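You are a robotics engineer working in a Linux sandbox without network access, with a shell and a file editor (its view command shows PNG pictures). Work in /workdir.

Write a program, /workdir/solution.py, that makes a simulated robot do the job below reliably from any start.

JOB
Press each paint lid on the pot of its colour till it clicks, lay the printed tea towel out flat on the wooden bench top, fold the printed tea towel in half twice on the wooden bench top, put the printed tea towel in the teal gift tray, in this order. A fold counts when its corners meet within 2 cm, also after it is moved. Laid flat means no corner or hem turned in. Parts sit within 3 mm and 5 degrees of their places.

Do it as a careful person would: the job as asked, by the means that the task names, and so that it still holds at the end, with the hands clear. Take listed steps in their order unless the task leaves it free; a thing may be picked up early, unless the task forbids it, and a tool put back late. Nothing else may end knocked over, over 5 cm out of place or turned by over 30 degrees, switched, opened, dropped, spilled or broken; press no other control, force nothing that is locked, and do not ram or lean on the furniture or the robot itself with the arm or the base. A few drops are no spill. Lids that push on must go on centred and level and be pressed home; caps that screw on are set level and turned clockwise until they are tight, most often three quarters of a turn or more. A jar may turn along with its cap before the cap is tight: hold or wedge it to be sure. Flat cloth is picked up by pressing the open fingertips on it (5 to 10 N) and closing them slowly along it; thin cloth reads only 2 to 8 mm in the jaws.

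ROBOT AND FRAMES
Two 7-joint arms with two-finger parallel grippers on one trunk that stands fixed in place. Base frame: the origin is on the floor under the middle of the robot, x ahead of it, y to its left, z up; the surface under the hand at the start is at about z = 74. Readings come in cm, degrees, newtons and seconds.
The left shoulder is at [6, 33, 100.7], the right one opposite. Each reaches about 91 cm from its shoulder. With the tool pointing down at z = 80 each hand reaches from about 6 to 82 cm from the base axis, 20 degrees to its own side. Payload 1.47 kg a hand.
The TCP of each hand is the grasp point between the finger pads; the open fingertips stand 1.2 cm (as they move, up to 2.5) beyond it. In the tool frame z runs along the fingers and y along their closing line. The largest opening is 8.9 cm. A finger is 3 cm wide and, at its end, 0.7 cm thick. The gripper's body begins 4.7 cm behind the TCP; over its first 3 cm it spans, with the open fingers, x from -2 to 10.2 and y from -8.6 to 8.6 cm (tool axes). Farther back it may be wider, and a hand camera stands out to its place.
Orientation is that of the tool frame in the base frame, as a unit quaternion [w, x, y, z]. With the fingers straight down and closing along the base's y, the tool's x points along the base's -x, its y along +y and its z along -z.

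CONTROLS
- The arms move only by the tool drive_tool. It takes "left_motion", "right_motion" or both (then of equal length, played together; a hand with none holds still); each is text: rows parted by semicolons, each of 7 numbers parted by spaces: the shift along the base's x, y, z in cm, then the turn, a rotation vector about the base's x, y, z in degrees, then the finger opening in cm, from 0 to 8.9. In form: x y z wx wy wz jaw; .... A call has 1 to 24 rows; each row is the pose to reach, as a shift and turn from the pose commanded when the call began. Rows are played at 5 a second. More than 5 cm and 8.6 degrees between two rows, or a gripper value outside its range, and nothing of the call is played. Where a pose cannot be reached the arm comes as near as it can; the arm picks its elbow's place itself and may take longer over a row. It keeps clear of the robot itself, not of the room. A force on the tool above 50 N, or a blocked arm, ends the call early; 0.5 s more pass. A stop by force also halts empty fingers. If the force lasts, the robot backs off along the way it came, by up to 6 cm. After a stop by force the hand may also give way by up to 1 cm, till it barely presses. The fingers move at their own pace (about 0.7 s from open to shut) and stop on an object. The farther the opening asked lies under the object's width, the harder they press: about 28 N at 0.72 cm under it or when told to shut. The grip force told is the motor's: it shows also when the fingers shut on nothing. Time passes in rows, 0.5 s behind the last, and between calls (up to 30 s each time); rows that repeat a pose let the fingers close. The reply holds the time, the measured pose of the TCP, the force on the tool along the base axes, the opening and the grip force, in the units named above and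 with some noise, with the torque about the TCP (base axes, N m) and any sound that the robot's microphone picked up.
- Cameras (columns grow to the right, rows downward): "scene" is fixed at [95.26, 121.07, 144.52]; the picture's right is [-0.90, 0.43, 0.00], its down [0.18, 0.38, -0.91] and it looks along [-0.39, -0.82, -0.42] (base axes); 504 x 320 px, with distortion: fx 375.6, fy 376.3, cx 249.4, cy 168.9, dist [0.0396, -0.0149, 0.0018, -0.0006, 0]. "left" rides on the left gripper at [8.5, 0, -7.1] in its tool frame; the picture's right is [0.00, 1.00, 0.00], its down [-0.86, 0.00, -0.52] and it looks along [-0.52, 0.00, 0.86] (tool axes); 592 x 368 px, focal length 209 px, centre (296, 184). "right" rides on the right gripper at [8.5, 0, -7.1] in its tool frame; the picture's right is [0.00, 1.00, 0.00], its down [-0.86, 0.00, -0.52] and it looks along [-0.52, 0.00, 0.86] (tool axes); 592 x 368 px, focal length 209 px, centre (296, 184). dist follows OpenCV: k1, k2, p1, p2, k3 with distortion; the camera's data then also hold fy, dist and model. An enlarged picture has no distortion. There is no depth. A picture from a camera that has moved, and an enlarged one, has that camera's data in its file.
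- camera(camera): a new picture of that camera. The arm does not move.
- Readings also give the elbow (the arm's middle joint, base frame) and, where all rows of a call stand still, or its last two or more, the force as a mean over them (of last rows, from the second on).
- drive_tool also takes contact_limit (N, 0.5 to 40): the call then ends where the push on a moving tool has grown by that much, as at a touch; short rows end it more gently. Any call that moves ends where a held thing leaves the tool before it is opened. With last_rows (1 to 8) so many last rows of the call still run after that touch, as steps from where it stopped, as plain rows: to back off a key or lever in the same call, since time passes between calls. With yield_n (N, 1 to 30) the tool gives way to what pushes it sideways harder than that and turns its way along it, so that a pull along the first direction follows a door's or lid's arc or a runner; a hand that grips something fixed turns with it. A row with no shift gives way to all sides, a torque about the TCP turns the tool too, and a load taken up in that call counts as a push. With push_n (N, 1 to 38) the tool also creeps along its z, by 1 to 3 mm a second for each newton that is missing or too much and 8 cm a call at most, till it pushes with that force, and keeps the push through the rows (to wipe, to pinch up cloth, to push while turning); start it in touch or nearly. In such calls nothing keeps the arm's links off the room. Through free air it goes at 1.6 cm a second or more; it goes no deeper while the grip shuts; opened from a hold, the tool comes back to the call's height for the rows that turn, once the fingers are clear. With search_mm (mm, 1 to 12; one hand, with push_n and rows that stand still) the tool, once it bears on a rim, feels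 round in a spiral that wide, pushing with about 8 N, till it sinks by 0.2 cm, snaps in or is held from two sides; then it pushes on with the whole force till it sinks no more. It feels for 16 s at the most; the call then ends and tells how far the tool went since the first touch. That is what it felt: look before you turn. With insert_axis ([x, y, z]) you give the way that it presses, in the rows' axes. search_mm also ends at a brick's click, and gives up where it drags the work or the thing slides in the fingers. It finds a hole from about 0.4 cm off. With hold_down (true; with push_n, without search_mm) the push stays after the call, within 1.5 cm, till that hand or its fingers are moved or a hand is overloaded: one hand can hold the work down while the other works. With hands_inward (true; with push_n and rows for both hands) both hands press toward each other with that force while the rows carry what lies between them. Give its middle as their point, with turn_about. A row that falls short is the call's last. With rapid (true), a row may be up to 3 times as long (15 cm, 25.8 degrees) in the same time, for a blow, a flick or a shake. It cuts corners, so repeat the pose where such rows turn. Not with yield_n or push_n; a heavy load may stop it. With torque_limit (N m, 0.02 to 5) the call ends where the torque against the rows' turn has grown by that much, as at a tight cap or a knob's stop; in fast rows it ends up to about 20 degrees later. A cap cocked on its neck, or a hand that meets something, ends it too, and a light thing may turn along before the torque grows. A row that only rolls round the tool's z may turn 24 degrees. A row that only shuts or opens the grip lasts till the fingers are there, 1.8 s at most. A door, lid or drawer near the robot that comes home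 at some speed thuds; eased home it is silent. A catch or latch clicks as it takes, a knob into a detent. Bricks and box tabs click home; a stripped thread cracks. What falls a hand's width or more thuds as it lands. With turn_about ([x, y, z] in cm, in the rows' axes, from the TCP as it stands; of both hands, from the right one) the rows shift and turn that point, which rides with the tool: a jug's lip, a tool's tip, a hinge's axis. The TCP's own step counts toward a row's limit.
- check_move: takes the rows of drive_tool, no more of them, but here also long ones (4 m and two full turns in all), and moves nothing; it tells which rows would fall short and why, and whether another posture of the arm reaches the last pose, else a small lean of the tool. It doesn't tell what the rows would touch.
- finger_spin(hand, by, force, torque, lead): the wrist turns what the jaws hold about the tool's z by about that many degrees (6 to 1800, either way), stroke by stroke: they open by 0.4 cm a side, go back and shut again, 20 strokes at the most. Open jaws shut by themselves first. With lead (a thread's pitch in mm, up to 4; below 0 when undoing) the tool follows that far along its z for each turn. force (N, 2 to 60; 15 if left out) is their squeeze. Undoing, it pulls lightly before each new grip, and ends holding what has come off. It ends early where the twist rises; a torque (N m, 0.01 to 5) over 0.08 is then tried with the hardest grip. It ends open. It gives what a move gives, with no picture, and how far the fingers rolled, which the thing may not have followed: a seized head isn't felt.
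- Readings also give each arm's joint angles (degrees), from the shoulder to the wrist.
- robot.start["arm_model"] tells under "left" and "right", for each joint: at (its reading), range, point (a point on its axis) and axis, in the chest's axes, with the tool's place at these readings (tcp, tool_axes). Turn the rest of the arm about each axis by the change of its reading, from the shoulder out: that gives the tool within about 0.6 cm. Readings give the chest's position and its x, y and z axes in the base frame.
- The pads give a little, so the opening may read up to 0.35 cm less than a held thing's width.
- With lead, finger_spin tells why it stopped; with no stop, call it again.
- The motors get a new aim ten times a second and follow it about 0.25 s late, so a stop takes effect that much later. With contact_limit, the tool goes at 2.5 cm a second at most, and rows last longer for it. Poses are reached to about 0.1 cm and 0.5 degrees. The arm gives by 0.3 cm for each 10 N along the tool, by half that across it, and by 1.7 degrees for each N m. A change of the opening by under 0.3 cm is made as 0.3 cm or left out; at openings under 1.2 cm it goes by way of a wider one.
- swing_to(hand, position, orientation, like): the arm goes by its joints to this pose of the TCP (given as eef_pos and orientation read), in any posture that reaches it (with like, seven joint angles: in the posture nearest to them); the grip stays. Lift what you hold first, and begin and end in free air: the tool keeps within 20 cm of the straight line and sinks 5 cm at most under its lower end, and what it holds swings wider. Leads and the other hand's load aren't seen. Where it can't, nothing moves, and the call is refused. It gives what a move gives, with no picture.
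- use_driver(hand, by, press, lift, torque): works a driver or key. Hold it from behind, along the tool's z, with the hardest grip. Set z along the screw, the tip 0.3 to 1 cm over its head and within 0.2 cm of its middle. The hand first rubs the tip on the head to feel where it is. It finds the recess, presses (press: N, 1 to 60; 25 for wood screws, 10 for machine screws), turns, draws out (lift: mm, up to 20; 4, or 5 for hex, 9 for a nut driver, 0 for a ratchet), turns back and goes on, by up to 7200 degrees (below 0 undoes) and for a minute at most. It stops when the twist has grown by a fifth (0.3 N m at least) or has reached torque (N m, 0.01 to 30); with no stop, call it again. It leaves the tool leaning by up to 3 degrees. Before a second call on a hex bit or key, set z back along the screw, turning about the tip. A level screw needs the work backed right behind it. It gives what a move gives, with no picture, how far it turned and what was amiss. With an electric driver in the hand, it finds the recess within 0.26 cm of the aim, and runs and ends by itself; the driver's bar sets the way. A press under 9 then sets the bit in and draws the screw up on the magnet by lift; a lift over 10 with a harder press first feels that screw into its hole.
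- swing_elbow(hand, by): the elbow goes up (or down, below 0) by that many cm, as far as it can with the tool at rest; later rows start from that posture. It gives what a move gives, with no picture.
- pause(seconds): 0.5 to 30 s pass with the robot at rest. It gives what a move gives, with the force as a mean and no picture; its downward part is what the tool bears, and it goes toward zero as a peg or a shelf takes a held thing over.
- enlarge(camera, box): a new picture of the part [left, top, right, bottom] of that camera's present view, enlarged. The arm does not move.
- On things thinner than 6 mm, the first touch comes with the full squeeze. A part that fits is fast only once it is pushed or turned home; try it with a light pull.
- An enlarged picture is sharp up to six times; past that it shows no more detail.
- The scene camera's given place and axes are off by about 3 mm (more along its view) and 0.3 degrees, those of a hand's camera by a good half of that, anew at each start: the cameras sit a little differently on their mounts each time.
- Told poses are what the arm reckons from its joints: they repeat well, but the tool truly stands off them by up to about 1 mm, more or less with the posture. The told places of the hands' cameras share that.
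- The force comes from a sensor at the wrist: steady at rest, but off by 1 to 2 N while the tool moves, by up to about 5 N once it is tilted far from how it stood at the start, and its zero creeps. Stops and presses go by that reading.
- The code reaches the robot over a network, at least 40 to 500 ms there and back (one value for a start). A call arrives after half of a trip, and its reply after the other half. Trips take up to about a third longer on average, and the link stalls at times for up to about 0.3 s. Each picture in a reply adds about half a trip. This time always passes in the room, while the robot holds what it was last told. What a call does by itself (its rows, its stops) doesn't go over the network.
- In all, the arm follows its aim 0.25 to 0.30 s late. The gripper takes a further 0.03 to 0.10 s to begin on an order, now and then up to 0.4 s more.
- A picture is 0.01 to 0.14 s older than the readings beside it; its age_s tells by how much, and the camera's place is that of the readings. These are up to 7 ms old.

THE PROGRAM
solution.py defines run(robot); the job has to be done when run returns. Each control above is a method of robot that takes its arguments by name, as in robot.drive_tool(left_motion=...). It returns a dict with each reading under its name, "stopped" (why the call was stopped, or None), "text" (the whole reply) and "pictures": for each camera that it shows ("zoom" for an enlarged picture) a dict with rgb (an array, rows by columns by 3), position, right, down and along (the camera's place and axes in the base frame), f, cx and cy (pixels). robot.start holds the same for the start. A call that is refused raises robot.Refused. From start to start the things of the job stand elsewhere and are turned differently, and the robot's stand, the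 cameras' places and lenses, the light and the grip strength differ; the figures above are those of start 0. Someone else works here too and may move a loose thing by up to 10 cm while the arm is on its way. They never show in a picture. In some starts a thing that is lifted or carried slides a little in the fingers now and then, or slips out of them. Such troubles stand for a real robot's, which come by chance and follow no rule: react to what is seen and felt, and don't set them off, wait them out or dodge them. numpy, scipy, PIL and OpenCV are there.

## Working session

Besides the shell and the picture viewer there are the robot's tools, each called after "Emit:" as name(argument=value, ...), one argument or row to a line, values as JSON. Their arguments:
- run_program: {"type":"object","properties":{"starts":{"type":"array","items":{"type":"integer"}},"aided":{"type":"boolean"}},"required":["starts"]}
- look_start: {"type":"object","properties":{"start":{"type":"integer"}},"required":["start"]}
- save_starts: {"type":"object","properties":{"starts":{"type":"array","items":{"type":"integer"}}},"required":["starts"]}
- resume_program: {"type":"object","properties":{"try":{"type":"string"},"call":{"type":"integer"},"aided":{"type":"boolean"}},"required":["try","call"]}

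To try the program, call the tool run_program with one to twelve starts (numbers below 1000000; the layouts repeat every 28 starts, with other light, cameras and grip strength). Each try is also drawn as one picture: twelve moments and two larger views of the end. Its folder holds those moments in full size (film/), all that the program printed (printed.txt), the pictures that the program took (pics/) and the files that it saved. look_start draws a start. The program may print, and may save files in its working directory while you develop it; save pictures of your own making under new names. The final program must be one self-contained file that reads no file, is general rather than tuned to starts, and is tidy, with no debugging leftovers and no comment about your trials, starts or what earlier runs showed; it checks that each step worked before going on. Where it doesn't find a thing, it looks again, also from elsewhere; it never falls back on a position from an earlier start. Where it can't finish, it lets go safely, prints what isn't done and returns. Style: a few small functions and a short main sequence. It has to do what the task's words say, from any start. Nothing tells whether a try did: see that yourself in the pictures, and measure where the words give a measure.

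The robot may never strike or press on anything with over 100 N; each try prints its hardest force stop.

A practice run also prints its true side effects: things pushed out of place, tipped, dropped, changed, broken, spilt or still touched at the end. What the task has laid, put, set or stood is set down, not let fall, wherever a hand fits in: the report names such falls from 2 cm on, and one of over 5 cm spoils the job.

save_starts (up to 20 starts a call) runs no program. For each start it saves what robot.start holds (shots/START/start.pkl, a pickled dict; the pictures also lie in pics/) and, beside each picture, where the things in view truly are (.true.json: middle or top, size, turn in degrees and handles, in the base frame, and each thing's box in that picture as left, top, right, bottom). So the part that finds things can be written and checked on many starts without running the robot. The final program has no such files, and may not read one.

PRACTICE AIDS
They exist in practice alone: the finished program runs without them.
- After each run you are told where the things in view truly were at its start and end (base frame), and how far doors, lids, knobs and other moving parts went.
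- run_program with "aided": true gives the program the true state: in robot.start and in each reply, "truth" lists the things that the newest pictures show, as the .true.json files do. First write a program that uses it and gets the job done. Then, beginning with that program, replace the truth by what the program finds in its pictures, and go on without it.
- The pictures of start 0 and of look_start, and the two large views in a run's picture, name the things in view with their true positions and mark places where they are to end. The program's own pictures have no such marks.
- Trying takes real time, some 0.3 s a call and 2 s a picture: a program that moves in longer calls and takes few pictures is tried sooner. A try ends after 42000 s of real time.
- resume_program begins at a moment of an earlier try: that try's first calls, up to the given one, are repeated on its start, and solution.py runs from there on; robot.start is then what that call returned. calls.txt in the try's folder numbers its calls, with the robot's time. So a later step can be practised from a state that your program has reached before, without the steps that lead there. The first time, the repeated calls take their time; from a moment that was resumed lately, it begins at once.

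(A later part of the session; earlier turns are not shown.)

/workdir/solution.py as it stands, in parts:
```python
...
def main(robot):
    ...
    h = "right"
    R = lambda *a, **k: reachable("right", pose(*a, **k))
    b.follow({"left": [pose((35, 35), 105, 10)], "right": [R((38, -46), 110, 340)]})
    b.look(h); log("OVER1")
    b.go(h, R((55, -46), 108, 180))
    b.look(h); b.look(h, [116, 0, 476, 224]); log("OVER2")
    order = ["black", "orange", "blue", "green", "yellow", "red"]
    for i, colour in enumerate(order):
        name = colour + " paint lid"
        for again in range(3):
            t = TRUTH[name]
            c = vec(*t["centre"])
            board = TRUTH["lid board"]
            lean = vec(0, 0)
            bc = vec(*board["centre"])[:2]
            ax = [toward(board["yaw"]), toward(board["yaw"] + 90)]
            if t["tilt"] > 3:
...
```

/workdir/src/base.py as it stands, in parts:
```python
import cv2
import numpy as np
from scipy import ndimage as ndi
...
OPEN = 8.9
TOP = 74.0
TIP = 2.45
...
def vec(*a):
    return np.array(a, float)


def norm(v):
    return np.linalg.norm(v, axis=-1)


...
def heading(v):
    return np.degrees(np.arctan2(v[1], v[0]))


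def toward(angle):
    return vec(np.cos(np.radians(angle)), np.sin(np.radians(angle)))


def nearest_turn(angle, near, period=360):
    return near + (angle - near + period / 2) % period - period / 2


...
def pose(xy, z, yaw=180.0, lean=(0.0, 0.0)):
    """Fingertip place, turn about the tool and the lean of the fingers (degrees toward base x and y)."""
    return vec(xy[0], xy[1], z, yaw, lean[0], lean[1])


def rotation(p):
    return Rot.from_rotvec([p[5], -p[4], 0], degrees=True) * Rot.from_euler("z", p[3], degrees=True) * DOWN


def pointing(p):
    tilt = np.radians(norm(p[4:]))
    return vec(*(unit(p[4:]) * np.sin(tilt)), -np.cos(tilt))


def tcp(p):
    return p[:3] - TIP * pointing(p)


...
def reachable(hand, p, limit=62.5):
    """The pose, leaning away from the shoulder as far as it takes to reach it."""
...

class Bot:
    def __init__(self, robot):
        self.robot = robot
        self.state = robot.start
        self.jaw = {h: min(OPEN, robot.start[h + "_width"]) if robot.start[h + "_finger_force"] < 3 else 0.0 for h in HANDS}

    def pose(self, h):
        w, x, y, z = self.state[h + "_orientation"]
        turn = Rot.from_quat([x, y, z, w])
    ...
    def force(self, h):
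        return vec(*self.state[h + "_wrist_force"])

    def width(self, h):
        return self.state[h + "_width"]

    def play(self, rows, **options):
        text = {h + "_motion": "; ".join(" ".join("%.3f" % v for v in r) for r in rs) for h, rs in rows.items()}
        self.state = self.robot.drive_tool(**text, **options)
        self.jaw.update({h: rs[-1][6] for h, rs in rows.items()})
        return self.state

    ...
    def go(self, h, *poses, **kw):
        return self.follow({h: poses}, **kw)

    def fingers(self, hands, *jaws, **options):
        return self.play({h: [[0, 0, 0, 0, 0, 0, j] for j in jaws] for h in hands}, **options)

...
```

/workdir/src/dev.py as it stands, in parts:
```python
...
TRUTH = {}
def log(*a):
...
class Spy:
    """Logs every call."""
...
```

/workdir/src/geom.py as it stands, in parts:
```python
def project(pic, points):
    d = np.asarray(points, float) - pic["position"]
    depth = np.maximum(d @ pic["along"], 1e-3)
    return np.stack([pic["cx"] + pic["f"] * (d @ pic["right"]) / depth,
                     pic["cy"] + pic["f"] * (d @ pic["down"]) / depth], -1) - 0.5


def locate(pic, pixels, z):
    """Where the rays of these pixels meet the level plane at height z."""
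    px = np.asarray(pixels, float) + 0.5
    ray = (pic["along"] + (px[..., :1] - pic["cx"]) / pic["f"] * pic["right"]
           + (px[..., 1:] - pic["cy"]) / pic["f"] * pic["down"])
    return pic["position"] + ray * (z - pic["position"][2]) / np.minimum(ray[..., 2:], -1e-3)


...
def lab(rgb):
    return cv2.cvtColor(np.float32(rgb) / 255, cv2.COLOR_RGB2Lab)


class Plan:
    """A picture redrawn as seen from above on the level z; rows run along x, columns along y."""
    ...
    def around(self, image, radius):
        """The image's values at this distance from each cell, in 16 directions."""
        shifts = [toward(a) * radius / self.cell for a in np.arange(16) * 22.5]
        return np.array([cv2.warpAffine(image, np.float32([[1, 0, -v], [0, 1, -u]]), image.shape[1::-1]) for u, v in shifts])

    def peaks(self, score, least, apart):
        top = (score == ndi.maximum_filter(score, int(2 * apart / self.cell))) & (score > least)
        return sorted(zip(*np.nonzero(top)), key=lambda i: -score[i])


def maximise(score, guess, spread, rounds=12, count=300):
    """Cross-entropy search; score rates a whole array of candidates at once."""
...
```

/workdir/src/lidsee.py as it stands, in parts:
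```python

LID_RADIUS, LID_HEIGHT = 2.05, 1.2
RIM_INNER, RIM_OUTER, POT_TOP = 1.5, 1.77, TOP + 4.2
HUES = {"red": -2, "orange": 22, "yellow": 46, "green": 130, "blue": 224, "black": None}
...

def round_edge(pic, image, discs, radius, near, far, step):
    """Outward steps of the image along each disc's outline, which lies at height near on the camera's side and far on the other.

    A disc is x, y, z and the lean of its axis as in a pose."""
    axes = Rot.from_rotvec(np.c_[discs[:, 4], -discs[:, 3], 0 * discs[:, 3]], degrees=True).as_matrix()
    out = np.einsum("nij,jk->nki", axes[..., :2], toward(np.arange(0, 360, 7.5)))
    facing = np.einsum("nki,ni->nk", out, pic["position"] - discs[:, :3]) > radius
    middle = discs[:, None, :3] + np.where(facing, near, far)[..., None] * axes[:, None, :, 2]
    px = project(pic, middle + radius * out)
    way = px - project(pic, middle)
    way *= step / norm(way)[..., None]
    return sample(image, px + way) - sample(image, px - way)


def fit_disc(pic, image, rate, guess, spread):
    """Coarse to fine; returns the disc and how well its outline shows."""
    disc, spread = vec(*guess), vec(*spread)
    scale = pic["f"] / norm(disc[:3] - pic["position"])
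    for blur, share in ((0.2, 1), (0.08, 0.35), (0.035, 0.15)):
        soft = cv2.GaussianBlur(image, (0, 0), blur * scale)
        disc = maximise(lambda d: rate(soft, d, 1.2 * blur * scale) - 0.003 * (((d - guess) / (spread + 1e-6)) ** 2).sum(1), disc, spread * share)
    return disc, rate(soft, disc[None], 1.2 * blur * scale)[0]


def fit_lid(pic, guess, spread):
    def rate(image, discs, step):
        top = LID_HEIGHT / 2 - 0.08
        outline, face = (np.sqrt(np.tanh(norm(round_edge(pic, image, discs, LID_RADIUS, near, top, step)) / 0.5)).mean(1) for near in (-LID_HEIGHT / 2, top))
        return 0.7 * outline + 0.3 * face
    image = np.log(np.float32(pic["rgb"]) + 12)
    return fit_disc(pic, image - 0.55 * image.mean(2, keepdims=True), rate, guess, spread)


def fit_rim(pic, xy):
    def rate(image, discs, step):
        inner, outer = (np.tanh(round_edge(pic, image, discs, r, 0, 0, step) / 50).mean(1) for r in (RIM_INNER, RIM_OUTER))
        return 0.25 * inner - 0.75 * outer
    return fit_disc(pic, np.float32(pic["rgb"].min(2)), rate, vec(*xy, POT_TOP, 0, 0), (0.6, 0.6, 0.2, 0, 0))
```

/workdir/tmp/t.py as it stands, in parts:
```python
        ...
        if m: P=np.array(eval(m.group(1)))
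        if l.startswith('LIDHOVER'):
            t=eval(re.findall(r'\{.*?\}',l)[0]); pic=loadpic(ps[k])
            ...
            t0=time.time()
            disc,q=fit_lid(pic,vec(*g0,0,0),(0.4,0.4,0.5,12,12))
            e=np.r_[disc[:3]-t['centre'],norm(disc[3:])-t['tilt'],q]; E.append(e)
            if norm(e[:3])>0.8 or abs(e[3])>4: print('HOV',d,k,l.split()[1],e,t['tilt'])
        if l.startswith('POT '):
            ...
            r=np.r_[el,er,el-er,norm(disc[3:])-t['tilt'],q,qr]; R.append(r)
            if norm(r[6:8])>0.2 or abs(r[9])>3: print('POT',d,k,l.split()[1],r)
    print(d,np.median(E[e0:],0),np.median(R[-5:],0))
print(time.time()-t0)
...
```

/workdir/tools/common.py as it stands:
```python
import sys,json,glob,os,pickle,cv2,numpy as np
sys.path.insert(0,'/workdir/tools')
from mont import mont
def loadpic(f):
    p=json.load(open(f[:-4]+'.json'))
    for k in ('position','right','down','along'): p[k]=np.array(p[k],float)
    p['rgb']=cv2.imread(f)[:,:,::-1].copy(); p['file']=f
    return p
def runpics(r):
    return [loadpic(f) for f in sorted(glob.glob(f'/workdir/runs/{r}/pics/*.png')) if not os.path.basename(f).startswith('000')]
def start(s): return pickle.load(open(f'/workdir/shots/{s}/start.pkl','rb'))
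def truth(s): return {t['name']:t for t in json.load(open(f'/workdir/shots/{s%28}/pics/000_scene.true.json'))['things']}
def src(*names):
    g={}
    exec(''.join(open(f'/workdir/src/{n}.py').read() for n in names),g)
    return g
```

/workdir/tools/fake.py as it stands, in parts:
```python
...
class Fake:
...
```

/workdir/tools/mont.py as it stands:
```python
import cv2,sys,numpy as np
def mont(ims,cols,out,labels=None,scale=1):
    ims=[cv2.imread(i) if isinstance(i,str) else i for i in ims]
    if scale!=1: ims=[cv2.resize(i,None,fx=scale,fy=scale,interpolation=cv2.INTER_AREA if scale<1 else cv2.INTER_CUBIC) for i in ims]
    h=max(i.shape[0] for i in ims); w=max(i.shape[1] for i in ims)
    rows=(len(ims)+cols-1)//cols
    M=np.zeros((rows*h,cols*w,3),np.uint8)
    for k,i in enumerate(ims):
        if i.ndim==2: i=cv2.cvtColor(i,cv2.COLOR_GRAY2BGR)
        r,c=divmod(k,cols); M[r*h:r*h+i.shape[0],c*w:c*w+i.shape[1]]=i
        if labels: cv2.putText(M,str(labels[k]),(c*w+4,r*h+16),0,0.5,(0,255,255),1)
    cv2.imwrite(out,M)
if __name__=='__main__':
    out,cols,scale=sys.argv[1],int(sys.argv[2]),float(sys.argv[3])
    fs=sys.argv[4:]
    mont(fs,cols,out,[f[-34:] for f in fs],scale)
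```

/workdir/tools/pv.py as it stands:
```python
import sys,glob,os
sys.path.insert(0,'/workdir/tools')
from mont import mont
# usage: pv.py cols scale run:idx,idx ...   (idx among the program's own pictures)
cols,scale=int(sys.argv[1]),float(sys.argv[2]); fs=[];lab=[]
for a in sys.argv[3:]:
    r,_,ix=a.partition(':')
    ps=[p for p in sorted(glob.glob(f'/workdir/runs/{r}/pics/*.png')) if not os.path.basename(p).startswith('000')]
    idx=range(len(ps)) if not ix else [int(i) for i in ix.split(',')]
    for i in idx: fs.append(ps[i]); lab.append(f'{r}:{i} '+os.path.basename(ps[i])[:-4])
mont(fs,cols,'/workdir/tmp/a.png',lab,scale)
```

```bash
cd /workdir && python3 - <<'EOF'
s=open('src/lidsee.py').read()
a,b=s.index('def fit_lid'),s.index('def fit_rim')
s=s[:a]+'''def fit_lid(pic, colour, guess, spread):
    def rate(image, discs, step):
        return np.tanh(-round_edge(pic, image, discs, LID_RADIUS, -LID_HEIGHT / 2, LID_HEIGHT / 2 - 0.08, step) / 0.25).mean(1)
    return fit_disc(pic, tint(pic["rgb"], colour), rate, guess, spread)


def tint(rgb, colour):
    """How strongly each pixel shows this colour, whatever the shading."""
    rgb = np.float32(rgb) + 10
    if colour == "black":
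        return -0.7 * np.log(rgb[..., 0])
    return rgb @ np.float32(np.cos(np.radians(HUES[colour] - vec(0, 120, 240)))) / rgb.mean(-1)


'''+s[b:]
open('src/lidsee.py','w').write(s)
s=open('tmp/t.py').read()
s=s.replace("fit_lid(pic,","fit_lid(pic,l.split()[1],")
s=s.replace("        if l.startswith('LIDHOVER'):","""        if l.startswith('LIDTOP'):
            t=eval(re.findall(r'\\{.*?\\}',l)[0]); pic=loadpic(ps[k])
            disc,q=fit_lid(pic,l.split()[1],vec(*t['centre'],0,0),(0.4,0.4,0.5,12,12))
            far=(norm(disc[:3]-pic['position']),norm(t['centre']-pic['position']))
        if l.startswith('LIDHOVER'):""")
s=s.replace("            if norm(e[:3])>0.8","            S.append((far[0]-norm(disc[:3]-pic['position']))/(far[1]-norm(t['centre']-pic['position'])))\n            if norm(e[:3])>0.9").replace("E=[];","S=[];E=[];")+"print(np.median(S),np.percentile(S,[25,75]))\n"
open('tmp/t.py','w').write(s)
EOF
python3 tmp/t.py
```

```text
runs/007_start0 [-0.35  0.13 -0.43  0.6   0.86] [ 0.4  -0.13 -0.36  0.35 -0.14 -0.56  0.05  0.01  0.21  1.07  0.74  0.72]
HOV runs/007_start11 38 yellow [  0.02   0.11  -0.68 -12.78   0.87] 17
runs/007_start11 [-0.1   0.09 -0.63 -0.88  0.9 ] [ 0.35 -0.09 -0.53  0.3  -0.1  -0.74  0.05  0.02  0.21  0.16  0.81  0.85]
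HOV runs/007_start15 22 blue [-0.1   0.09 -0.37  4.12  0.93] 0
runs/007_start15 [ 0.01  0.12 -0.31  0.93  0.89] [ 0.05 -0.1  -0.2   0.07 -0.12 -0.48  0.    0.03  0.28  2.    0.79  0.85]
runs/007_start18 [-0.33  0.   -0.42  1.02  0.87] [ 0.41  0.03 -0.3   0.4   0.01 -0.56  0.    0.03  0.27  1.24  0.77  0.76]
HOV runs/007_start2 22 blue [-0.42 -0.07 -0.74  5.02  0.9 ] 0
runs/007_start2 [-0.34 -0.1  -0.58  1.12  0.84] [ 0.41  0.1  -0.52  0.4   0.11 -0.68  0.06 -0.    0.15  1.58  0.79  0.81]
HOV runs/007_start20 22 blue [-0.22 -0.02 -0.51  4.67  0.91] 0
HOV runs/007_start20 30 green [-0.34  0.04 -0.61 -7.15  0.86] 23
runs/007_start20 [-0.17 -0.01 -0.41  0.81  0.9 ] [ 0.27  0.01 -0.31  0.21 -0.04 -0.56  0.02  0.04  0.26  1.77  0.8   0.85]
runs/007_start22 [-0.32  0.28 -0.35  0.37  0.87] [ 0.29 -0.26 -0.28  0.33 -0.27 -0.55 -0.    0.02  0.27  1.62  0.77  0.81]
HOV runs/007_start23 22 blue [-0.42  0.13 -0.61  4.75  0.95] 0
runs/007_start23 [-0.42  0.14 -0.53  0.85  0.86] [ 0.44 -0.11 -0.52  0.41 -0.15 -0.73  0.   -0.04  0.21  1.55  0.81  0.86]
HOV runs/007_start25 6 black [  0.07  -0.1   -0.   -16.2    0.78] 22
POT runs/007_start25 8 black [ -0.03  -0.02   0.1   -0.24  -0.07  -0.26   0.21   0.05   0.36 -13.64   0.87   0.74]
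runs/007_start25 [ 0.26  0.07 -0.07  0.96  0.9 ] [-0.17 -0.04  0.01 -0.2  -0.05 -0.26  0.04  0.01  0.27  1.97  0.77  0.79]
POT runs/007_start27 46 red [ 0.08  0.07  0.01  0.47 -0.01 -0.78 -0.39  0.09  0.79  6.5   0.64  0.8 ]
runs/007_start27 [-0.45  0.07 -0.62  0.8   0.84] [ 0.48 -0.06 -0.55  0.44 -0.03 -0.8   0.04  0.04  0.27  1.65  0.8   0.83]
HOV runs/007_start7 26 blue [-0.32 -0.15 -0.35  5.23  0.91] 0
runs/007_start7 [-0.24 -0.13 -0.21  0.61  0.9 ] [ 0.27  0.23 -0.06  0.22  0.19 -0.31  0.01  0.01  0.24  1.91  0.78  0.66]
HOV runs/007_start9 22 blue [-0.17  0.11 -0.28  4.06  0.94] 0
POT runs/007_start9 40 yellow [ 0.2   0.02 -0.23  0.06 -0.01 -0.4   0.14  0.03  0.17  3.31  0.74  0.78]
runs/007_start9 [-0.06  0.01 -0.23  1.1   0.86] [ 0.2  -0.02 -0.24  0.06 -0.01 -0.41  0.12  0.01  0.16  2.5   0.77  0.77]
0.2685215473175049
[-0.24  0.06 -0.4   0.76  0.88]
[0.2  0.14 0.19 3.1  0.07]
[ -0.61  -0.24  -0.78 -16.2    0.58]
[ 0.33 -0.05 -0.31  0.3  -0.05 -0.56  0.03  0.02  0.24  1.54  0.79  0.8 ]
[0.18 0.12 0.19 0.18 0.12 0.16 0.08 0.04 0.09 2.13 0.07 0.06]
[ -0.22  -0.27  -0.66  -0.25  -0.3   -0.82  -0.39  -0.09   0.09 -13.64   0.6    0.58]
1.0245043717777564 [1.02 1.03]
```

```bash
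cd /workdir && sed -i 's/LID_RADIUS, LID_HEIGHT = 2.05, 1.2/LID_RADIUS, LID_HEIGHT = 2.0, 1.2/; s/RIM_INNER, RIM_OUTER, POT_TOP = 1.5, 1.77/RIM_INNER, RIM_OUTER, POT_TOP = 1.45, 1.71/; s/return np.tanh(-round_edge(pic, image, discs, LID_RADIUS, -LID_HEIGHT \/ 2, LID_HEIGHT \/ 2 - 0.08, step) \/ 0.25).mean(1)/return np.arcsinh(-round_edge(pic, image, discs, LID_RADIUS, -LID_HEIGHT \/ 2, LID_HEIGHT \/ 2 - 0.04, step) \/ 0.08).mean(1) \/ 3/' src/lidsee.py && sed -i 's/disc,q=fit_lid(pic,l.split()\[1\],vec(\*g0,0,0)/disc,q=fit_lid(pic,l.split()[1],vec(*g0,*P[4:])/; s/    print(d,np.median(E/    0 and print(d,np.median(E/; s/norm(r\[6:8\])>0.2/norm(r[6:8])>0.15/' tmp/t.py && python3 tmp/t.py; python3 tools/pv.py 3 0.8 007_start27:46 007_start25:6,8
```

```text
POT runs/007_start0 16 orange [ 0.24 -0.17 -0.18  0.08 -0.17 -0.07  0.16  0.   -0.11  0.16  0.61  0.71]
POT runs/007_start0 24 blue [ 0.28 -0.11 -0.25  0.08 -0.1  -0.03  0.21 -0.01 -0.22  2.29  0.76  0.72]
POT runs/007_start0 48 red [ 0.23 -0.05 -0.19  0.03 -0.14 -0.03  0.2   0.09 -0.16  0.02  0.68  0.79]
POT runs/007_start11 8 black [ 0.24 -0.07 -0.3   0.08 -0.09 -0.22  0.16  0.02 -0.08  1.1   0.72  0.84]
POT runs/007_start11 24 blue [ 0.27 -0.13 -0.42  0.04 -0.07 -0.23  0.23 -0.06 -0.2  -0.7   0.83  0.86]
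POT runs/007_start11 32 green [ 0.19 -0.08 -0.38  0.04 -0.11 -0.21  0.15  0.02 -0.17 -0.24  0.62  0.85]
POT runs/007_start11 48 red [ 0.22 -0.06 -0.4  -0.   -0.09 -0.22  0.22  0.03 -0.17 -0.58  0.69  0.85]
POT runs/007_start15 16 orange [-0.07 -0.08  0.01 -0.24 -0.11  0.08  0.17  0.04 -0.07  1.73  0.67  0.85]
HOV runs/007_start15 22 blue [ 0.07  0.09 -0.08  4.1   0.82] 0
POT runs/007_start15 30 green [-0.06 -0.13 -0.09 -0.2  -0.19  0.06  0.14  0.06 -0.15  1.11  0.61  0.88]
POT runs/007_start18 32 green [ 0.27  0.05 -0.12  0.12  0.06 -0.03  0.16 -0.   -0.09 -0.05  0.6   0.77]
POT runs/007_start2 24 blue [ 0.33  0.09 -0.44  0.14  0.09 -0.18  0.19 -0.   -0.26  1.12  0.82  0.79]
POT runs/007_start2 40 yellow [ 0.22  0.06 -0.35  0.06  0.08 -0.16  0.16 -0.02 -0.19  0.81  0.65  0.84]
POT runs/007_start2 48 red [ 0.25  0.17 -0.38  0.1   0.11 -0.18  0.15  0.06 -0.21 -0.02  0.7   0.82]
POT runs/007_start20 8 black [ 0.09 -0.   -0.04 -0.07  0.01 -0.01  0.16 -0.01 -0.03  0.25  0.73  0.86]
HOV runs/007_start20 30 green [-0.18  0.06 -0.23 -9.22  0.69] 23
POT runs/007_start20 32 green [ 0.1   0.05 -0.22 -0.06 -0.04 -0.01  0.17  0.09 -0.21  1.76  0.62  0.87]
POT runs/007_start20 48 red [ 0.12  0.01 -0.15 -0.05 -0.   -0.05  0.18  0.01 -0.1   1.41  0.71  0.85]
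POT runs/007_start23 8 black [ 0.25 -0.14 -0.27  0.09 -0.16 -0.22  0.16  0.03 -0.05  0.61  0.71  0.86]
POT runs/007_start23 32 green [ 0.27 -0.11 -0.39  0.12 -0.06 -0.2   0.15 -0.04 -0.18 -0.12  0.63  0.88]
POT runs/007_start23 48 red [ 0.28 -0.15 -0.36  0.12 -0.06 -0.21  0.16 -0.1  -0.15  1.41  0.73  0.84]
HOV runs/007_start25 6 black [  0.07  -0.28   0.25 -11.05   0.68] 22
POT runs/007_start25 8 black [ -0.2   -0.02   0.25  -0.51  -0.07   0.29   0.31   0.05  -0.05 -13.86   0.74   0.74]
POT runs/007_start25 24 blue [-0.34 -0.04  0.17 -0.51  0.01  0.26  0.17 -0.05 -0.09 -0.08  0.8   0.72]
POT runs/007_start27 16 orange [ 0.33 -0.06 -0.37  0.15 -0.1  -0.28  0.18  0.04 -0.09  0.09  0.68  0.83]
POT runs/007_start27 32 green [ 0.42 -0.07 -0.44  0.22 -0.05 -0.25  0.21 -0.02 -0.18  0.29  0.61  0.85]
POT runs/007_start27 46 red [ 0.37 -0.04 -0.41  0.2  -0.01 -0.25  0.17 -0.02 -0.16  0.61  0.7   0.81]
POT runs/007_start7 8 black [ 0.1   0.22  0.08 -0.07  0.21  0.31  0.17  0.01 -0.22 -0.64  0.67  0.63]
POT runs/007_start7 28 blue [ 0.16  0.25 -0.03 -0.05  0.26  0.21  0.21 -0.01 -0.24  1.16  0.79  0.61]
POT runs/007_start7 36 green [ 0.11  0.2   0.07 -0.04  0.18  0.21  0.16  0.02 -0.14  0.6   0.6   0.66]
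POT runs/007_start9 8 black [ 0.01 -0.03  0.05 -0.18 -0.01  0.11  0.19 -0.02 -0.06  0.45  0.7   0.76]
POT runs/007_start9 16 orange [-0.02 -0.02  0.01 -0.17 -0.03  0.1   0.16  0.01 -0.09  1.03  0.65  0.77]
POT runs/007_start9 24 blue [ 0.04 -0.05 -0.08 -0.21 -0.01  0.11  0.25 -0.05 -0.19  1.42  0.82  0.74]
POT runs/007_start9 32 green [ 0.02  0.01 -0.09 -0.18 -0.02  0.12  0.2   0.04 -0.21  0.89  0.61  0.76]
POT runs/007_start9 40 yellow [ 0.02  0.02 -0.07 -0.19 -0.01  0.09  0.21  0.03 -0.16  2.89  0.61  0.78]
POT runs/007_start9 48 red [ 0.03 -0.06 -0.09 -0.13 -0.01  0.08  0.16 -0.05 -0.18  1.12  0.66  0.78]
0.26416873931884766
[-0.07  0.06 -0.09  1.2   0.73]
[0.18 0.13 0.17 2.1  0.08]
[ -0.42  -0.28  -0.41 -11.05   0.47]
[ 0.16 -0.05 -0.15  0.04 -0.05 -0.03  0.14  0.01 -0.13  0.77  0.67  0.8 ]
[0.18 0.12 0.18 0.18 0.12 0.17 0.06 0.04 0.06 1.9  0.07 0.07]
[ -0.36  -0.27  -0.49  -0.51  -0.28  -0.28   0.01  -0.1   -0.26 -13.86   0.51   0.58]
1.0077869925086818 [1.   1.01]
```

View /workdir/tmp/a.png

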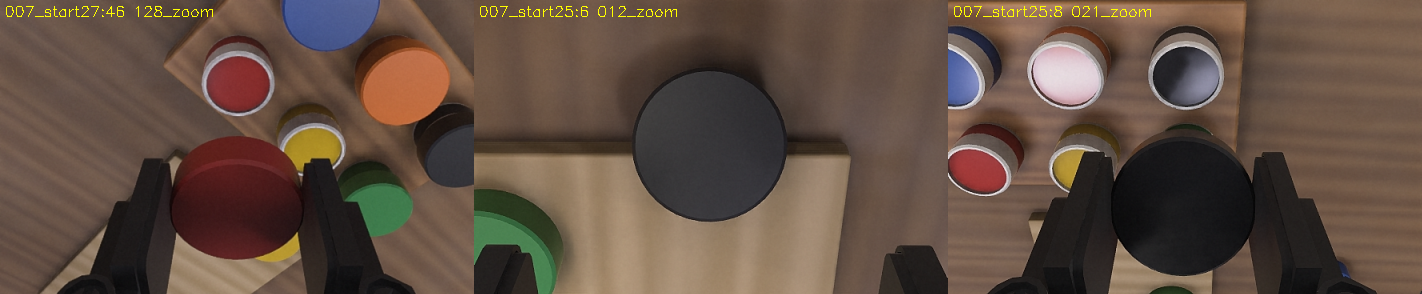

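```bash
cd /workdir && python3 - <<'EOF'
s=open('src/lidsee.py').read()
a,b=s.index('def fit_disc'),s.index('def tint')
s=s[:a]+'''def fit_disc(pic, image, rate, guess, spread):
    """Coarse to fine; returns the disc and how well its outline shows."""
    disc, spread = vec(*guess), vec(*spread)
    scale = pic["f"] / norm(disc[:3] - pic["position"])
    for blur, shift, lean in ((0.2, 1, 1), (0.07, 0.35, 1.2), (0.035, 0.15, 0.4)):
        soft, step = cv2.GaussianBlur(image, (0, 0), blur * scale), 1.2 * blur * scale
        disc = maximise(lambda d: rate(soft, d, step) - 0.002 * norm((d - guess) / (spread + 1e-6)) ** 2, disc, spread * [shift, shift, shift, lean, lean])
    return disc, rate(soft, disc[None], step)[0]


def fit_lid(pic, colour, guess, spread):
    def rate(image, discs, step):
        outline, face = (round_edge(pic, image, discs, LID_RADIUS, near, 0.56, step) for near in (-0.6, 0.56))
        return (np.arcsinh(-outline[..., 0] / 0.08) + 0.1 * np.arcsinh(abs(face[..., 1]) / 0.03)).mean(1) / 3
    image = np.dstack([tint(pic["rgb"], colour), np.log(np.float32(pic["rgb"]).mean(2) + 10)])
    return fit_disc(pic, image, rate, guess, spread)


'''+s[b:]
s=s.replace("LID_RADIUS, LID_HEIGHT = 2.0, 1.2","LID_RADIUS, LID_HEIGHT = 1.97, 1.2")
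open('src/lidsee.py','w').write(s)
s=open('tmp/t.py').read()
s=s.replace("            far=(","            if abs(norm(disc[3:])-t['tilt'])>4: print('TOP',d,k,disc,t['tilt'],q)\n            far=(")
open('tmp/t.py','w').write(s)
EOF
python3 tmp/t.py
```

```text
POT runs/007_start20 32 green [-0.03  0.05 -0.09 -0.06 -0.04 -0.01  0.04  0.09 -0.08  3.76  0.7   0.87]
TOP runs/007_start22 36 [ 44.13 -52.14  75.56 -19.42  -0.17] 24 0.75616175
TOP runs/007_start23 12 [ 55.96 -43.73  75.42 -20.17   0.39] 26 0.798675
POT runs/007_start25 8 black [ -0.32  -0.02   0.37  -0.51  -0.07   0.3    0.19   0.05   0.07 -13.72   0.83   0.74]
TOP runs/007_start27 36 [ 43.32 -57.34  75.25  -0.27  10.98] 16 0.7263275
HOV runs/007_start7 22 blue [-0.44 -0.14 -0.13 14.6   0.82] 0
POT runs/007_start9 24 blue [-0.05 -0.07  0.01 -0.21 -0.    0.12  0.16 -0.06 -0.1   1.52  0.89  0.74]
0.5610771179199219
[0.01 0.06 0.07 0.71 0.81]
[0.19 0.13 0.17 1.79 0.07]
[-0.44 -0.46 -0.21 -3.3   0.54]
[ 0.05 -0.05 -0.03  0.05 -0.05 -0.03  0.02  0.02 -0.    0.69  0.75  0.8 ]
[0.18 0.12 0.18 0.18 0.12 0.17 0.06 0.04 0.06 1.92 0.08 0.07]
[ -0.46  -0.26  -0.39  -0.51  -0.29  -0.3   -0.11  -0.1   -0.14 -13.72   0.56   0.58]
0.9983555485923667 [0.99 1.  ]
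```

```bash
cd /workdir && python3 - <<'EOF'
s=open('src/lidsee.py').read()
a,b=s.index('HUES ='),s.index('def round_edge')
s=s[:a]+'''HUES = {"red": -1, "orange": 22, "yellow": 45, "green": 130, "blue": 224}
COLOURS = (*HUES, "black")
PAINT_AREA = (15, -100), (90, 15)


def hue_and_saturation(rgb):
    hsv = cv2.cvtColor(np.float32(rgb).reshape(-1, 1, 3) / 255, cv2.COLOR_RGB2HSV).reshape(np.shape(rgb))
    return hsv[..., 0], hsv[..., 1]


def colour_at(plan, i):
    """Names a round patch by its least glaring part."""
    rgb = plan.rgb[norm(plan.xy - plan.xy[i]) < 1.1]
    hue, saturation = hue_and_saturation(rgb[rgb.min(1) <= np.percentile(rgb.min(1), 35)].mean(0))
    name = min(HUES, key=lambda n: abs(nearest_turn(hue - HUES[n], 0)))
    return name if saturation > (0.16 if name == "green" else 0.27) else "black"


def spot_pots(pic):
    """Open pots by colour: white rings, darker inside and outside."""
    plan = Plan(pic, POT_TOP, *PAINT_AREA, 0.15)
    white = np.log(cv2.GaussianBlur(plan.rgb.min(2), (0, 0), 0.7) + 20)
    inside, rim, outside = (plan.around(white, r) for r in (1.1, 1.6, 2.3))
    score = np.sort(np.sqrt(np.clip(rim - inside, 0, 0.5) * np.clip(rim - outside, 0, 0.5)), 0)[:10].mean(0)
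    return {colour_at(plan, i): plan.xy[i] for i in plan.peaks(score, 0.23, 2)}


def spot_lids(pic):
    """Lids by colour: plain discs that stand out from wood."""
    plan = Plan(pic, TOP + LID_HEIGHT, *PAINT_AREA, 0.25)
    rgb = cv2.GaussianBlur(plan.rgb, (0, 0), 0.8)
    colour = lab(rgb) * np.float32([0.6, 1, 1])
    inside = plan.around(colour, 1.45)
    contrast = np.sort(norm(inside - plan.around(colour, 3.0)), 0)[1:5].mean(0)
    hue, saturation = hue_and_saturation(rgb)
    on_wood = plan.around(np.float32((hue < 50) & (saturation > 0.15)), 3.5).mean(0) > 0.35
    score = contrast / (norm(inside - colour).mean(0) + 4) * on_wood * ndi.binary_erosion(plan.seen, iterations=8)
    return {colour_at(plan, i): vec(*plan.xy[i], TOP + LID_HEIGHT) for i in plan.peaks(score, 1.8, 2)}


'''+s[b:]
open('src/lidsee.py','w').write(s)
s=open('src/geom.py').read()
s=s.replace('''    def peaks(self, score, least, apart):
''','''    def peaks(self, score, least, apart):
        """Cells where the score peaks, the best one last."""
''').replace("key=lambda i: -score[i]","key=lambda i: score[i]")
open('src/geom.py','w').write(s)
s=open('src/base.py').read()
s=s.replace('''    def play(self''','''    def heard(self, *sounds):
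        return any(s in line for line in self.state["text"].splitlines() if line.startswith("heard") for s in sounds)

    def play(self''')
s=s.replace('''    def fingers(self''','''    def settle(self, h, goal):
        for _ in range(4):
            if norm(self.pose(h)[:2] - goal[:2]) > 0.04:
                self.go(h, goal)

    def shift(self, h, by, **kw):
        return self.go(h, self.pose(h) + vec(*by, 0, 0, 0), **kw)

    def fingers(self''')
s=s.replace('''class Bot:''','''class Setback(Exception):
    """A step did not work; the scene has to be looked at again."""


class Bot:''')
open('src/base.py','w').write(s)
EOF
cat > src/lids.py <<'EOF'


LID_HAND = "right"
PAINT_VIEWS = [pose((38, -46), 114, 340), pose((60, -46), 110, 180), pose((45, -68), 108, 250), pose((45, -25), 108, 250), pose((50, -55), 100, 100)]
CLOSE_UP = (176, 115, 416, 264)


class PaintSet:
    """Where the pots and the loose lids were last seen."""

    def __init__(self, bot):
        self.bot, self.pots, self.lids, self.shut = bot, {}, {}, set()
        self.views = itertools.cycle(PAINT_VIEWS)

    def survey(self, colours):
        for view in itertools.islice(self.views, len(PAINT_VIEWS)):
            self.bot.shift(LID_HAND, (0, 0, max(0, 88 - self.bot.pose(LID_HAND)[2])))
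            self.bot.go(LID_HAND, reachable(LID_HAND, view))
            pic = self.bot.look(LID_HAND)
            self.pots.update(spot_pots(pic))
            for colour, lid in spot_lids(pic).items():
                above = locate(pic, project(pic, lid), POT_TOP)[:2]
                if colour not in self.pots or norm(above - self.pots[colour]) > 2.5:
                    self.lids[colour] = lid
            if all(c in self.pots and c in self.lids for c in colours):
                return True
        return False

    def yaw(self):
        """The hand's turn that closes the fingers along the rows of pots."""
        xy = np.array(list(self.pots.values()))
        gaps = [heading(a - b) for a, b in itertools.combinations(xy, 2) if norm(a - b) < 6.3]
        return np.median([nearest_turn(g, 180, 90) for g in gaps or [0]])


def finger_room(pic, lid, yaws):
    """The turn at which the fingers come down on the plainest ground."""
    plan = Plan(pic, lid[2] - LID_HEIGHT / 2, lid[:2] - 5, lid[:2] + 5, 0.2)
    offset, colour = plan.xy - lid[:2], lab(plan.rgb)
    ground = np.median(colour[abs(norm(offset) - 3.3) < 0.4], 0)

    def clutter(yaw):
        under = (abs(offset @ toward(yaw)) < 1.8) & (abs(abs(offset @ toward(yaw + 90)) - 3.5) < 0.65)
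        return max(np.percentile(norm(colour[under] - ground), 95), 9) + abs(yaw - 180) / 30
    return min(yaws, key=clutter)


def lid_grip(bot, colour, near, yaw):
    """Hovers over the lid till the tool stands on its axis; returns the pose that grips it."""
    grip = pose(near, near[2], yaw)
    for look in range(4):
        bot.go(LID_HAND, reachable(LID_HAND, advance(grip, -7), 64.5))
        pic = bot.look(LID_HAND, CLOSE_UP)
        lid, quality = fit_lid(pic, colour, grip[[0, 1, 2, 4, 5]], (0.7, 0.7, 0.5, 13, 13))
        log("LIDFIT", colour, lid, quality, TRUTH.get(colour + " paint lid"))
        if quality < 0.42:
            raise Setback("the lid is not where it was")
        tilt = norm(lid[3:])
        if tilt < 7:
            return pose(lid, lid[2], finger_room(pic, lid, range(90, 271, 10)))
        aligned = norm(lid[3:] - grip[4:]) < 8 or tilt > 30
        grip = pose(lid, lid[2], nearest_turn(heading(lid[3:]), grip[3], 180), lid[3:] * min(1, 27 / tilt))
        if aligned and look:
            break
    return grip


def fetch_lid(bot, colour, near, yaw):
    bot.go(LID_HAND, reachable(LID_HAND, pose(near, near[2] + 8, yaw), 64.5), jaw=5.4)
    grip = reachable(LID_HAND, lid_grip(bot, colour, near, yaw), 64.7)
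    bot.go(LID_HAND, advance(grip, -5))
    blocked = bot.go(LID_HAND, advance(grip, 0.2), step=0.5, contact_limit=4)["stopped"] and bot.pose(LID_HAND)[2] > grip[2] + 0.1
    if not blocked:
        bot.fingers([LID_HAND], 0)
    if blocked or not 3.7 < bot.width(LID_HAND) < 4.3:
        bot.fingers([LID_HAND], 5.4)
        raise Setback("the fingers did not get the lid")
    bot.go(LID_HAND, advance(grip, -2), pose(grip, max(POT_TOP, grip[2]) + 2.5, grip[3]), step=3)
    return grip


def seating_pose(bot, colour, paints):
    """Sees lid and pot in one picture; returns the pose that has the lid level on the pot's neck, and the pot's place."""
    for _ in range(2):
        bot.go(LID_HAND, reachable(LID_HAND, pose(paints.pots[colour], POT_TOP + 7, paints.yaw()), 64.7))
        if bot.width(LID_HAND) < 3.7:
            raise Setback("the lid slipped out")
        pic, hand = bot.look(LID_HAND, CLOSE_UP), bot.pose(LID_HAND)
        rim, quality = fit_rim(pic, paints.pots[colour])
        paint = Plan(pic, rim[2], rim[:2] - 1.2, rim[:2] + 1.2, 0.1)
        log("RIMFIT", colour, rim, quality, colour_at(paint, (12, 12)), paint.rgb.min())
        if quality > 0.45 and colour_at(paint, (12, 12)) in (colour, "black"):
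            break
        del paints.pots[colour]
        if not paints.survey([colour]):
            raise Setback("the pot is not to be seen")
    lid, quality = fit_lid(pic, colour, advance(hand, -0.2)[[0, 1, 2, 4, 5]], (0.3, 0.3, 0.3, 8, 8))
    pitch = lid[3:] @ toward(hand[3])
    log("INHAND", colour, lid - hand[[0, 1, 2, 4, 5]], quality, TRUTH.get(colour + " paint lid"))
    if quality < 0.35 or abs(pitch) > 12:
        raise Setback("the lid sits badly in the fingers")
    goal = reachable(LID_HAND, pose(rim, rim[2] - 0.1, hand[3], (hand[4:] - pitch * toward(hand[3])) * (abs(pitch) > 3)), 64.7)
    paints.pots[colour] = rim[:2]
    goal[:3] -= (rotation(goal) * rotation(hand).inv()).apply(lid[:3] - hand[:3])
    return goal


def set_lid(bot, goal):
    above = goal + vec(0, 0, 1.0, 0, 0, 0)
    bot.go(LID_HAND, goal + vec(0, 0, 2.5, 0, 0, 0), goal + vec(0, 0, 1.3, 0, 0, 0), above, step=2.5)
    bot.settle(LID_HAND, above)
    bot.go(LID_HAND, goal, step=0.1, contact_limit=3)
    log("SET", bot.pose(LID_HAND) - goal)
    if bot.pose(LID_HAND)[2] > goal[2] + 0.35:
        bot.fingers([LID_HAND], 0, 0, push_n=6, search_mm=2.5)
    bot.fingers([LID_HAND], 4.7)
    bot.shift(LID_HAND, (0, 0, 2.5), step=1.3)


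def press_lid(bot, xy):
    """Presses with the shut fingertips, harder step by step and without side force, till the lid clicks."""
    bot.fingers([LID_HAND], 0)
    bot.go(LID_HAND, reachable(LID_HAND, pose(xy, POT_TOP + 1.6, bot.pose(LID_HAND)[3]), 64.7))
    zero = bot.force(LID_HAND)
    bot.shift(LID_HAND, (0, 0, -1.4), step=0.2, contact_limit=4)
    clicked = bot.heard("snap", "click")
    while not clicked and bot.force(LID_HAND)[2] < 41 and bot.pose(LID_HAND)[2] > POT_TOP:
        bot.shift(LID_HAND, (*(bot.force(LID_HAND) - zero)[:2] / 45, -0.2))
        clicked = bot.heard("snap", "click")
    bot.shift(LID_HAND, (0, 0, 4), step=2)
    return clicked


def put_back(bot, grip):
    bot.go(LID_HAND, pose(grip, POT_TOP + 4, grip[3]), advance(grip, -3))
    bot.go(LID_HAND, advance(grip, 0.3), step=0.3, contact_limit=3)
    bot.fingers([LID_HAND], 5.4)


def shut_pot(bot, paints, colour, yaw):
    if not (colour in paints.pots and colour in paints.lids or paints.survey([colour])):
        raise Setback("lid or pot not found")
    grip = fetch_lid(bot, colour, paints.lids[colour], yaw)
    try:
        goal = seating_pose(bot, colour, paints)
    except Setback:
        if bot.width(LID_HAND) > 3.7:
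            put_back(bot, grip)
        raise
    set_lid(bot, goal + FUDGE(colour, yaw))
    paints.lids[colour] = vec(*paints.pots[colour], POT_TOP)
    if press_lid(bot, bot.pose(LID_HAND)[:2]):
        paints.shut.add(colour)


def shut_pots(bot):
    """Returns the colours whose pots are still open."""
    paints = PaintSet(bot)
    paints.survey(COLOURS)
    for colour in sorted(COLOURS, key=lambda c: paints.pots.get(c, [99])[0]):
        for yaw in (180, 180, 260, 100, 220, 140):
            try:
                shut_pot(bot, paints, colour, yaw)
            except Setback as trouble:
                log("SETBACK", colour, trouble)
                paints.lids.pop(colour, None)
            if colour in paints.shut:
                break
    return set(COLOURS) - paints.shut
EOF
python3 - <<'EOF'
s=open('/workdir/src/base.py').read()
s=s.replace('''def tcp(p):
    return p[:3] - TIP * pointing(p)
''','''def advance(p, distance):
    return p + vec(*(distance * pointing(p)), 0, 0, 0)


def tcp(p):
    return advance(p, -TIP)[:3]
''').replace("import cv2\n","import itertools\n\nimport cv2\n")
open('/workdir/src/base.py','w').write(s)
EOF
cat > src/e6.py <<'EOF'


_done = set()


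def FUDGE(colour, yaw):
    """Deliberate aiming errors to exercise the recovery paths."""
    if START % 4 != 3 or colour in _done:
        return 0
    _done.add(colour)
    return vec(*toward(len(_done) * 90 + START * 10) * [0.15, 0.2, 0.3, 0.25, 0.5, 0.1][len(_done) - 1], 0, 0, 0, 0)


def run(robot):
    try:
        bot = Bot(Spy(robot))
        bot.go("left", pose((35, 35), 105, 10))
        log("OPEN", shut_pots(bot))
        bot.go("right", reachable("right", pose(bot.pose("right"), 92, 180)), jaw=OPEN)
        bot.look("right", (146, 60, 446, 246)); log("END")
    except Exception:
        log(_tb.format_exc())
EOF
cat src/base.py src/geom.py src/dev.py src/lidsee.py src/lids.py src/e6.py > solution.py
cat > tmp/t2.py <<'EOF'
import sys,re; sys.path.insert(0,'tools')
from fake import *
g={}; exec(open('solution.py').read(),g)
ps=runpics('007_start2')
for d in sorted(glob.glob('runs/007_*')):
    p=loadpic(sorted(glob.glob(d+'/pics/*_right.png'))[1]); print(len(g['spot_pots'](p)),len(g['spot_lids'](p)),end='; ')
class F2(Fake):
    def _pic(s,camera): return ps[0]
    def enlarge(s,camera,box):
        p=dict(ps[8]); b=g['Bot'](s); b.state=s.st; P=b.pose('right'); R=g['rotation'](P)
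        p.update(position=g['tcp'](P)+R.apply([8.5,0,-7.1]),right=R.apply([0,1,0]),down=R.apply([-.86,0,-.52]),along=R.apply([-.52,0,.86]))
        return {'pictures':{'zoom':p}}
    def drive_tool(s,**kw):
        st=Fake.drive_tool(s,**kw); st['right_width']=4.0; st['text']='heard: snap'; return st
g['fit_lid']=lambda pic,c,guess,sp:(guess,1); g['fit_rim']=lambda pic,xy:(np.array([*xy,78.2,0,0]),1)
g['run'](F2(2))
EOF
python3 tmp/t2.py | cut -c1-200 | (head -3; tail -12)
```

```text
6 6; 6 6; 6 6; 6 6; 6 6; 6 6; 6 6; 6 6; 6 6; 6 6; 6 6; 6 6; #1 [0] t=2.2  l n=7 [35.0, 35.0, 105.0, 10.0, -0.0, 0.0] F[0.0, 0.0, 0.0] w8.89 j7=-130 |   ['heard: snap']
#2 [0] t=3.2  r n=1 [39.66, -32.92, 103.03, 360.0, 0.0, 0.0] F[0.0, 0.0, 0.0] w4.00 j7=-152 |   ['heard: snap']
#3 [0] t=4.8  r n=4 [38.0, -46.0, 114.0, 340.0, 0.0, 0.0] F[0.0, 0.0, 0.0] w4.00 j7=-132 |   ['heard: snap']
#100 [1] t=144.8  r n=11 [58.1, -64.13, 77.9, 180.0, 0.0, 0.0] F[0.0, 0.0, 0.0] w4.00 j7=27 | {'contact_limit': 3}  ['heard: snap']
SET [0.0, -0.0, 0.0, 0.0, 0.0, 0.0]
#101 [1] t=145.8  r n=1 [58.1, -64.13, 77.9, 180.0, 0.0, 0.0] F[0.0, 0.0, 0.0] w4.00 j7=27 |   ['heard: snap']
#102 [1] t=147.0  r n=2 [58.1, -64.13, 80.4, 180.0, 0.0, 0.0] F[0.0, 0.0, 0.0] w4.00 j7=27 |   ['heard: snap']
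#103 [1] t=148.0  r n=1 [58.1, -64.13, 80.4, 180.0, 0.0, 0.0] F[0.0, 0.0, 0.0] w4.00 j7=27 |   ['heard: snap']
#104 [1] t=149.0  r n=1 [58.1, -64.13, 79.8, 180.0, 0.0, 0.0] F[0.0, 0.0, 0.0] w4.00 j7=27 |   ['heard: snap']
#105 [1] t=151.4  r n=8 [58.1, -64.13, 78.4, 180.0, 0.0, 0.0] F[0.0, 0.0, 0.0] w4.00 j7=27 | {'contact_limit': 4}  ['heard: snap']
#106 [1] t=152.8  r n=3 [58.1, -64.13, 82.4, 180.0, 0.0, 0.0] F[0.0, 0.0, 0.0] w4.00 j7=27 |   ['heard: snap']
OPEN set()
#107 [1] t=154.2  r n=3 [58.1, -64.13, 92.0, 180.0, 0.0, 0.0] F[0.0, 0.0, 0.0] w4.00 j7=27 |   ['heard: snap']
#108 [1] PIC 13 right [146, 60, 446, 246]   
END
```

```bash
cd /workdir && python3 - <<'EOF'
s=open('src/lids.py').read()
s=s.replace('''            self.pots.update(spot_pots(pic))
            for colour, lid in spot_lids(pic).items():
                above = locate(pic, project(pic, lid), POT_TOP)[:2]
                if colour not in self.pots or norm(above - self.pots[colour]) > 2.5:
                    self.lids[colour] = lid
''','''            open_pots = spot_pots(pic)
            self.pots.update(open_pots)
            for colour, lid in spot_lids(pic).items():
                raised = locate(pic, project(pic, lid), POT_TOP)
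                if all(norm(raised[:2] - pot) > 2.5 for pot in self.pots.values()):
                    self.lids[colour] = lid
                elif colour not in open_pots:
                    self.lids.setdefault(colour, raised)
''')
open('src/lids.py','w').write(s)
EOF
cat src/base.py src/geom.py src/dev.py src/lidsee.py src/lids.py src/e6.py > solution.py; python3 tmp/t2.py | tail -4 | cut -c1-100
```

```text
OPEN set()
#107 [0] t=154.2  r n=3 [58.1, -64.13, 92.0, 180.0, 0.0, 0.0] F[0.0, 0.0, 0.0] w4.00 j7=27 |   ['hea
#108 [0] PIC 13 right [146, 60, 446, 246]   
END
```

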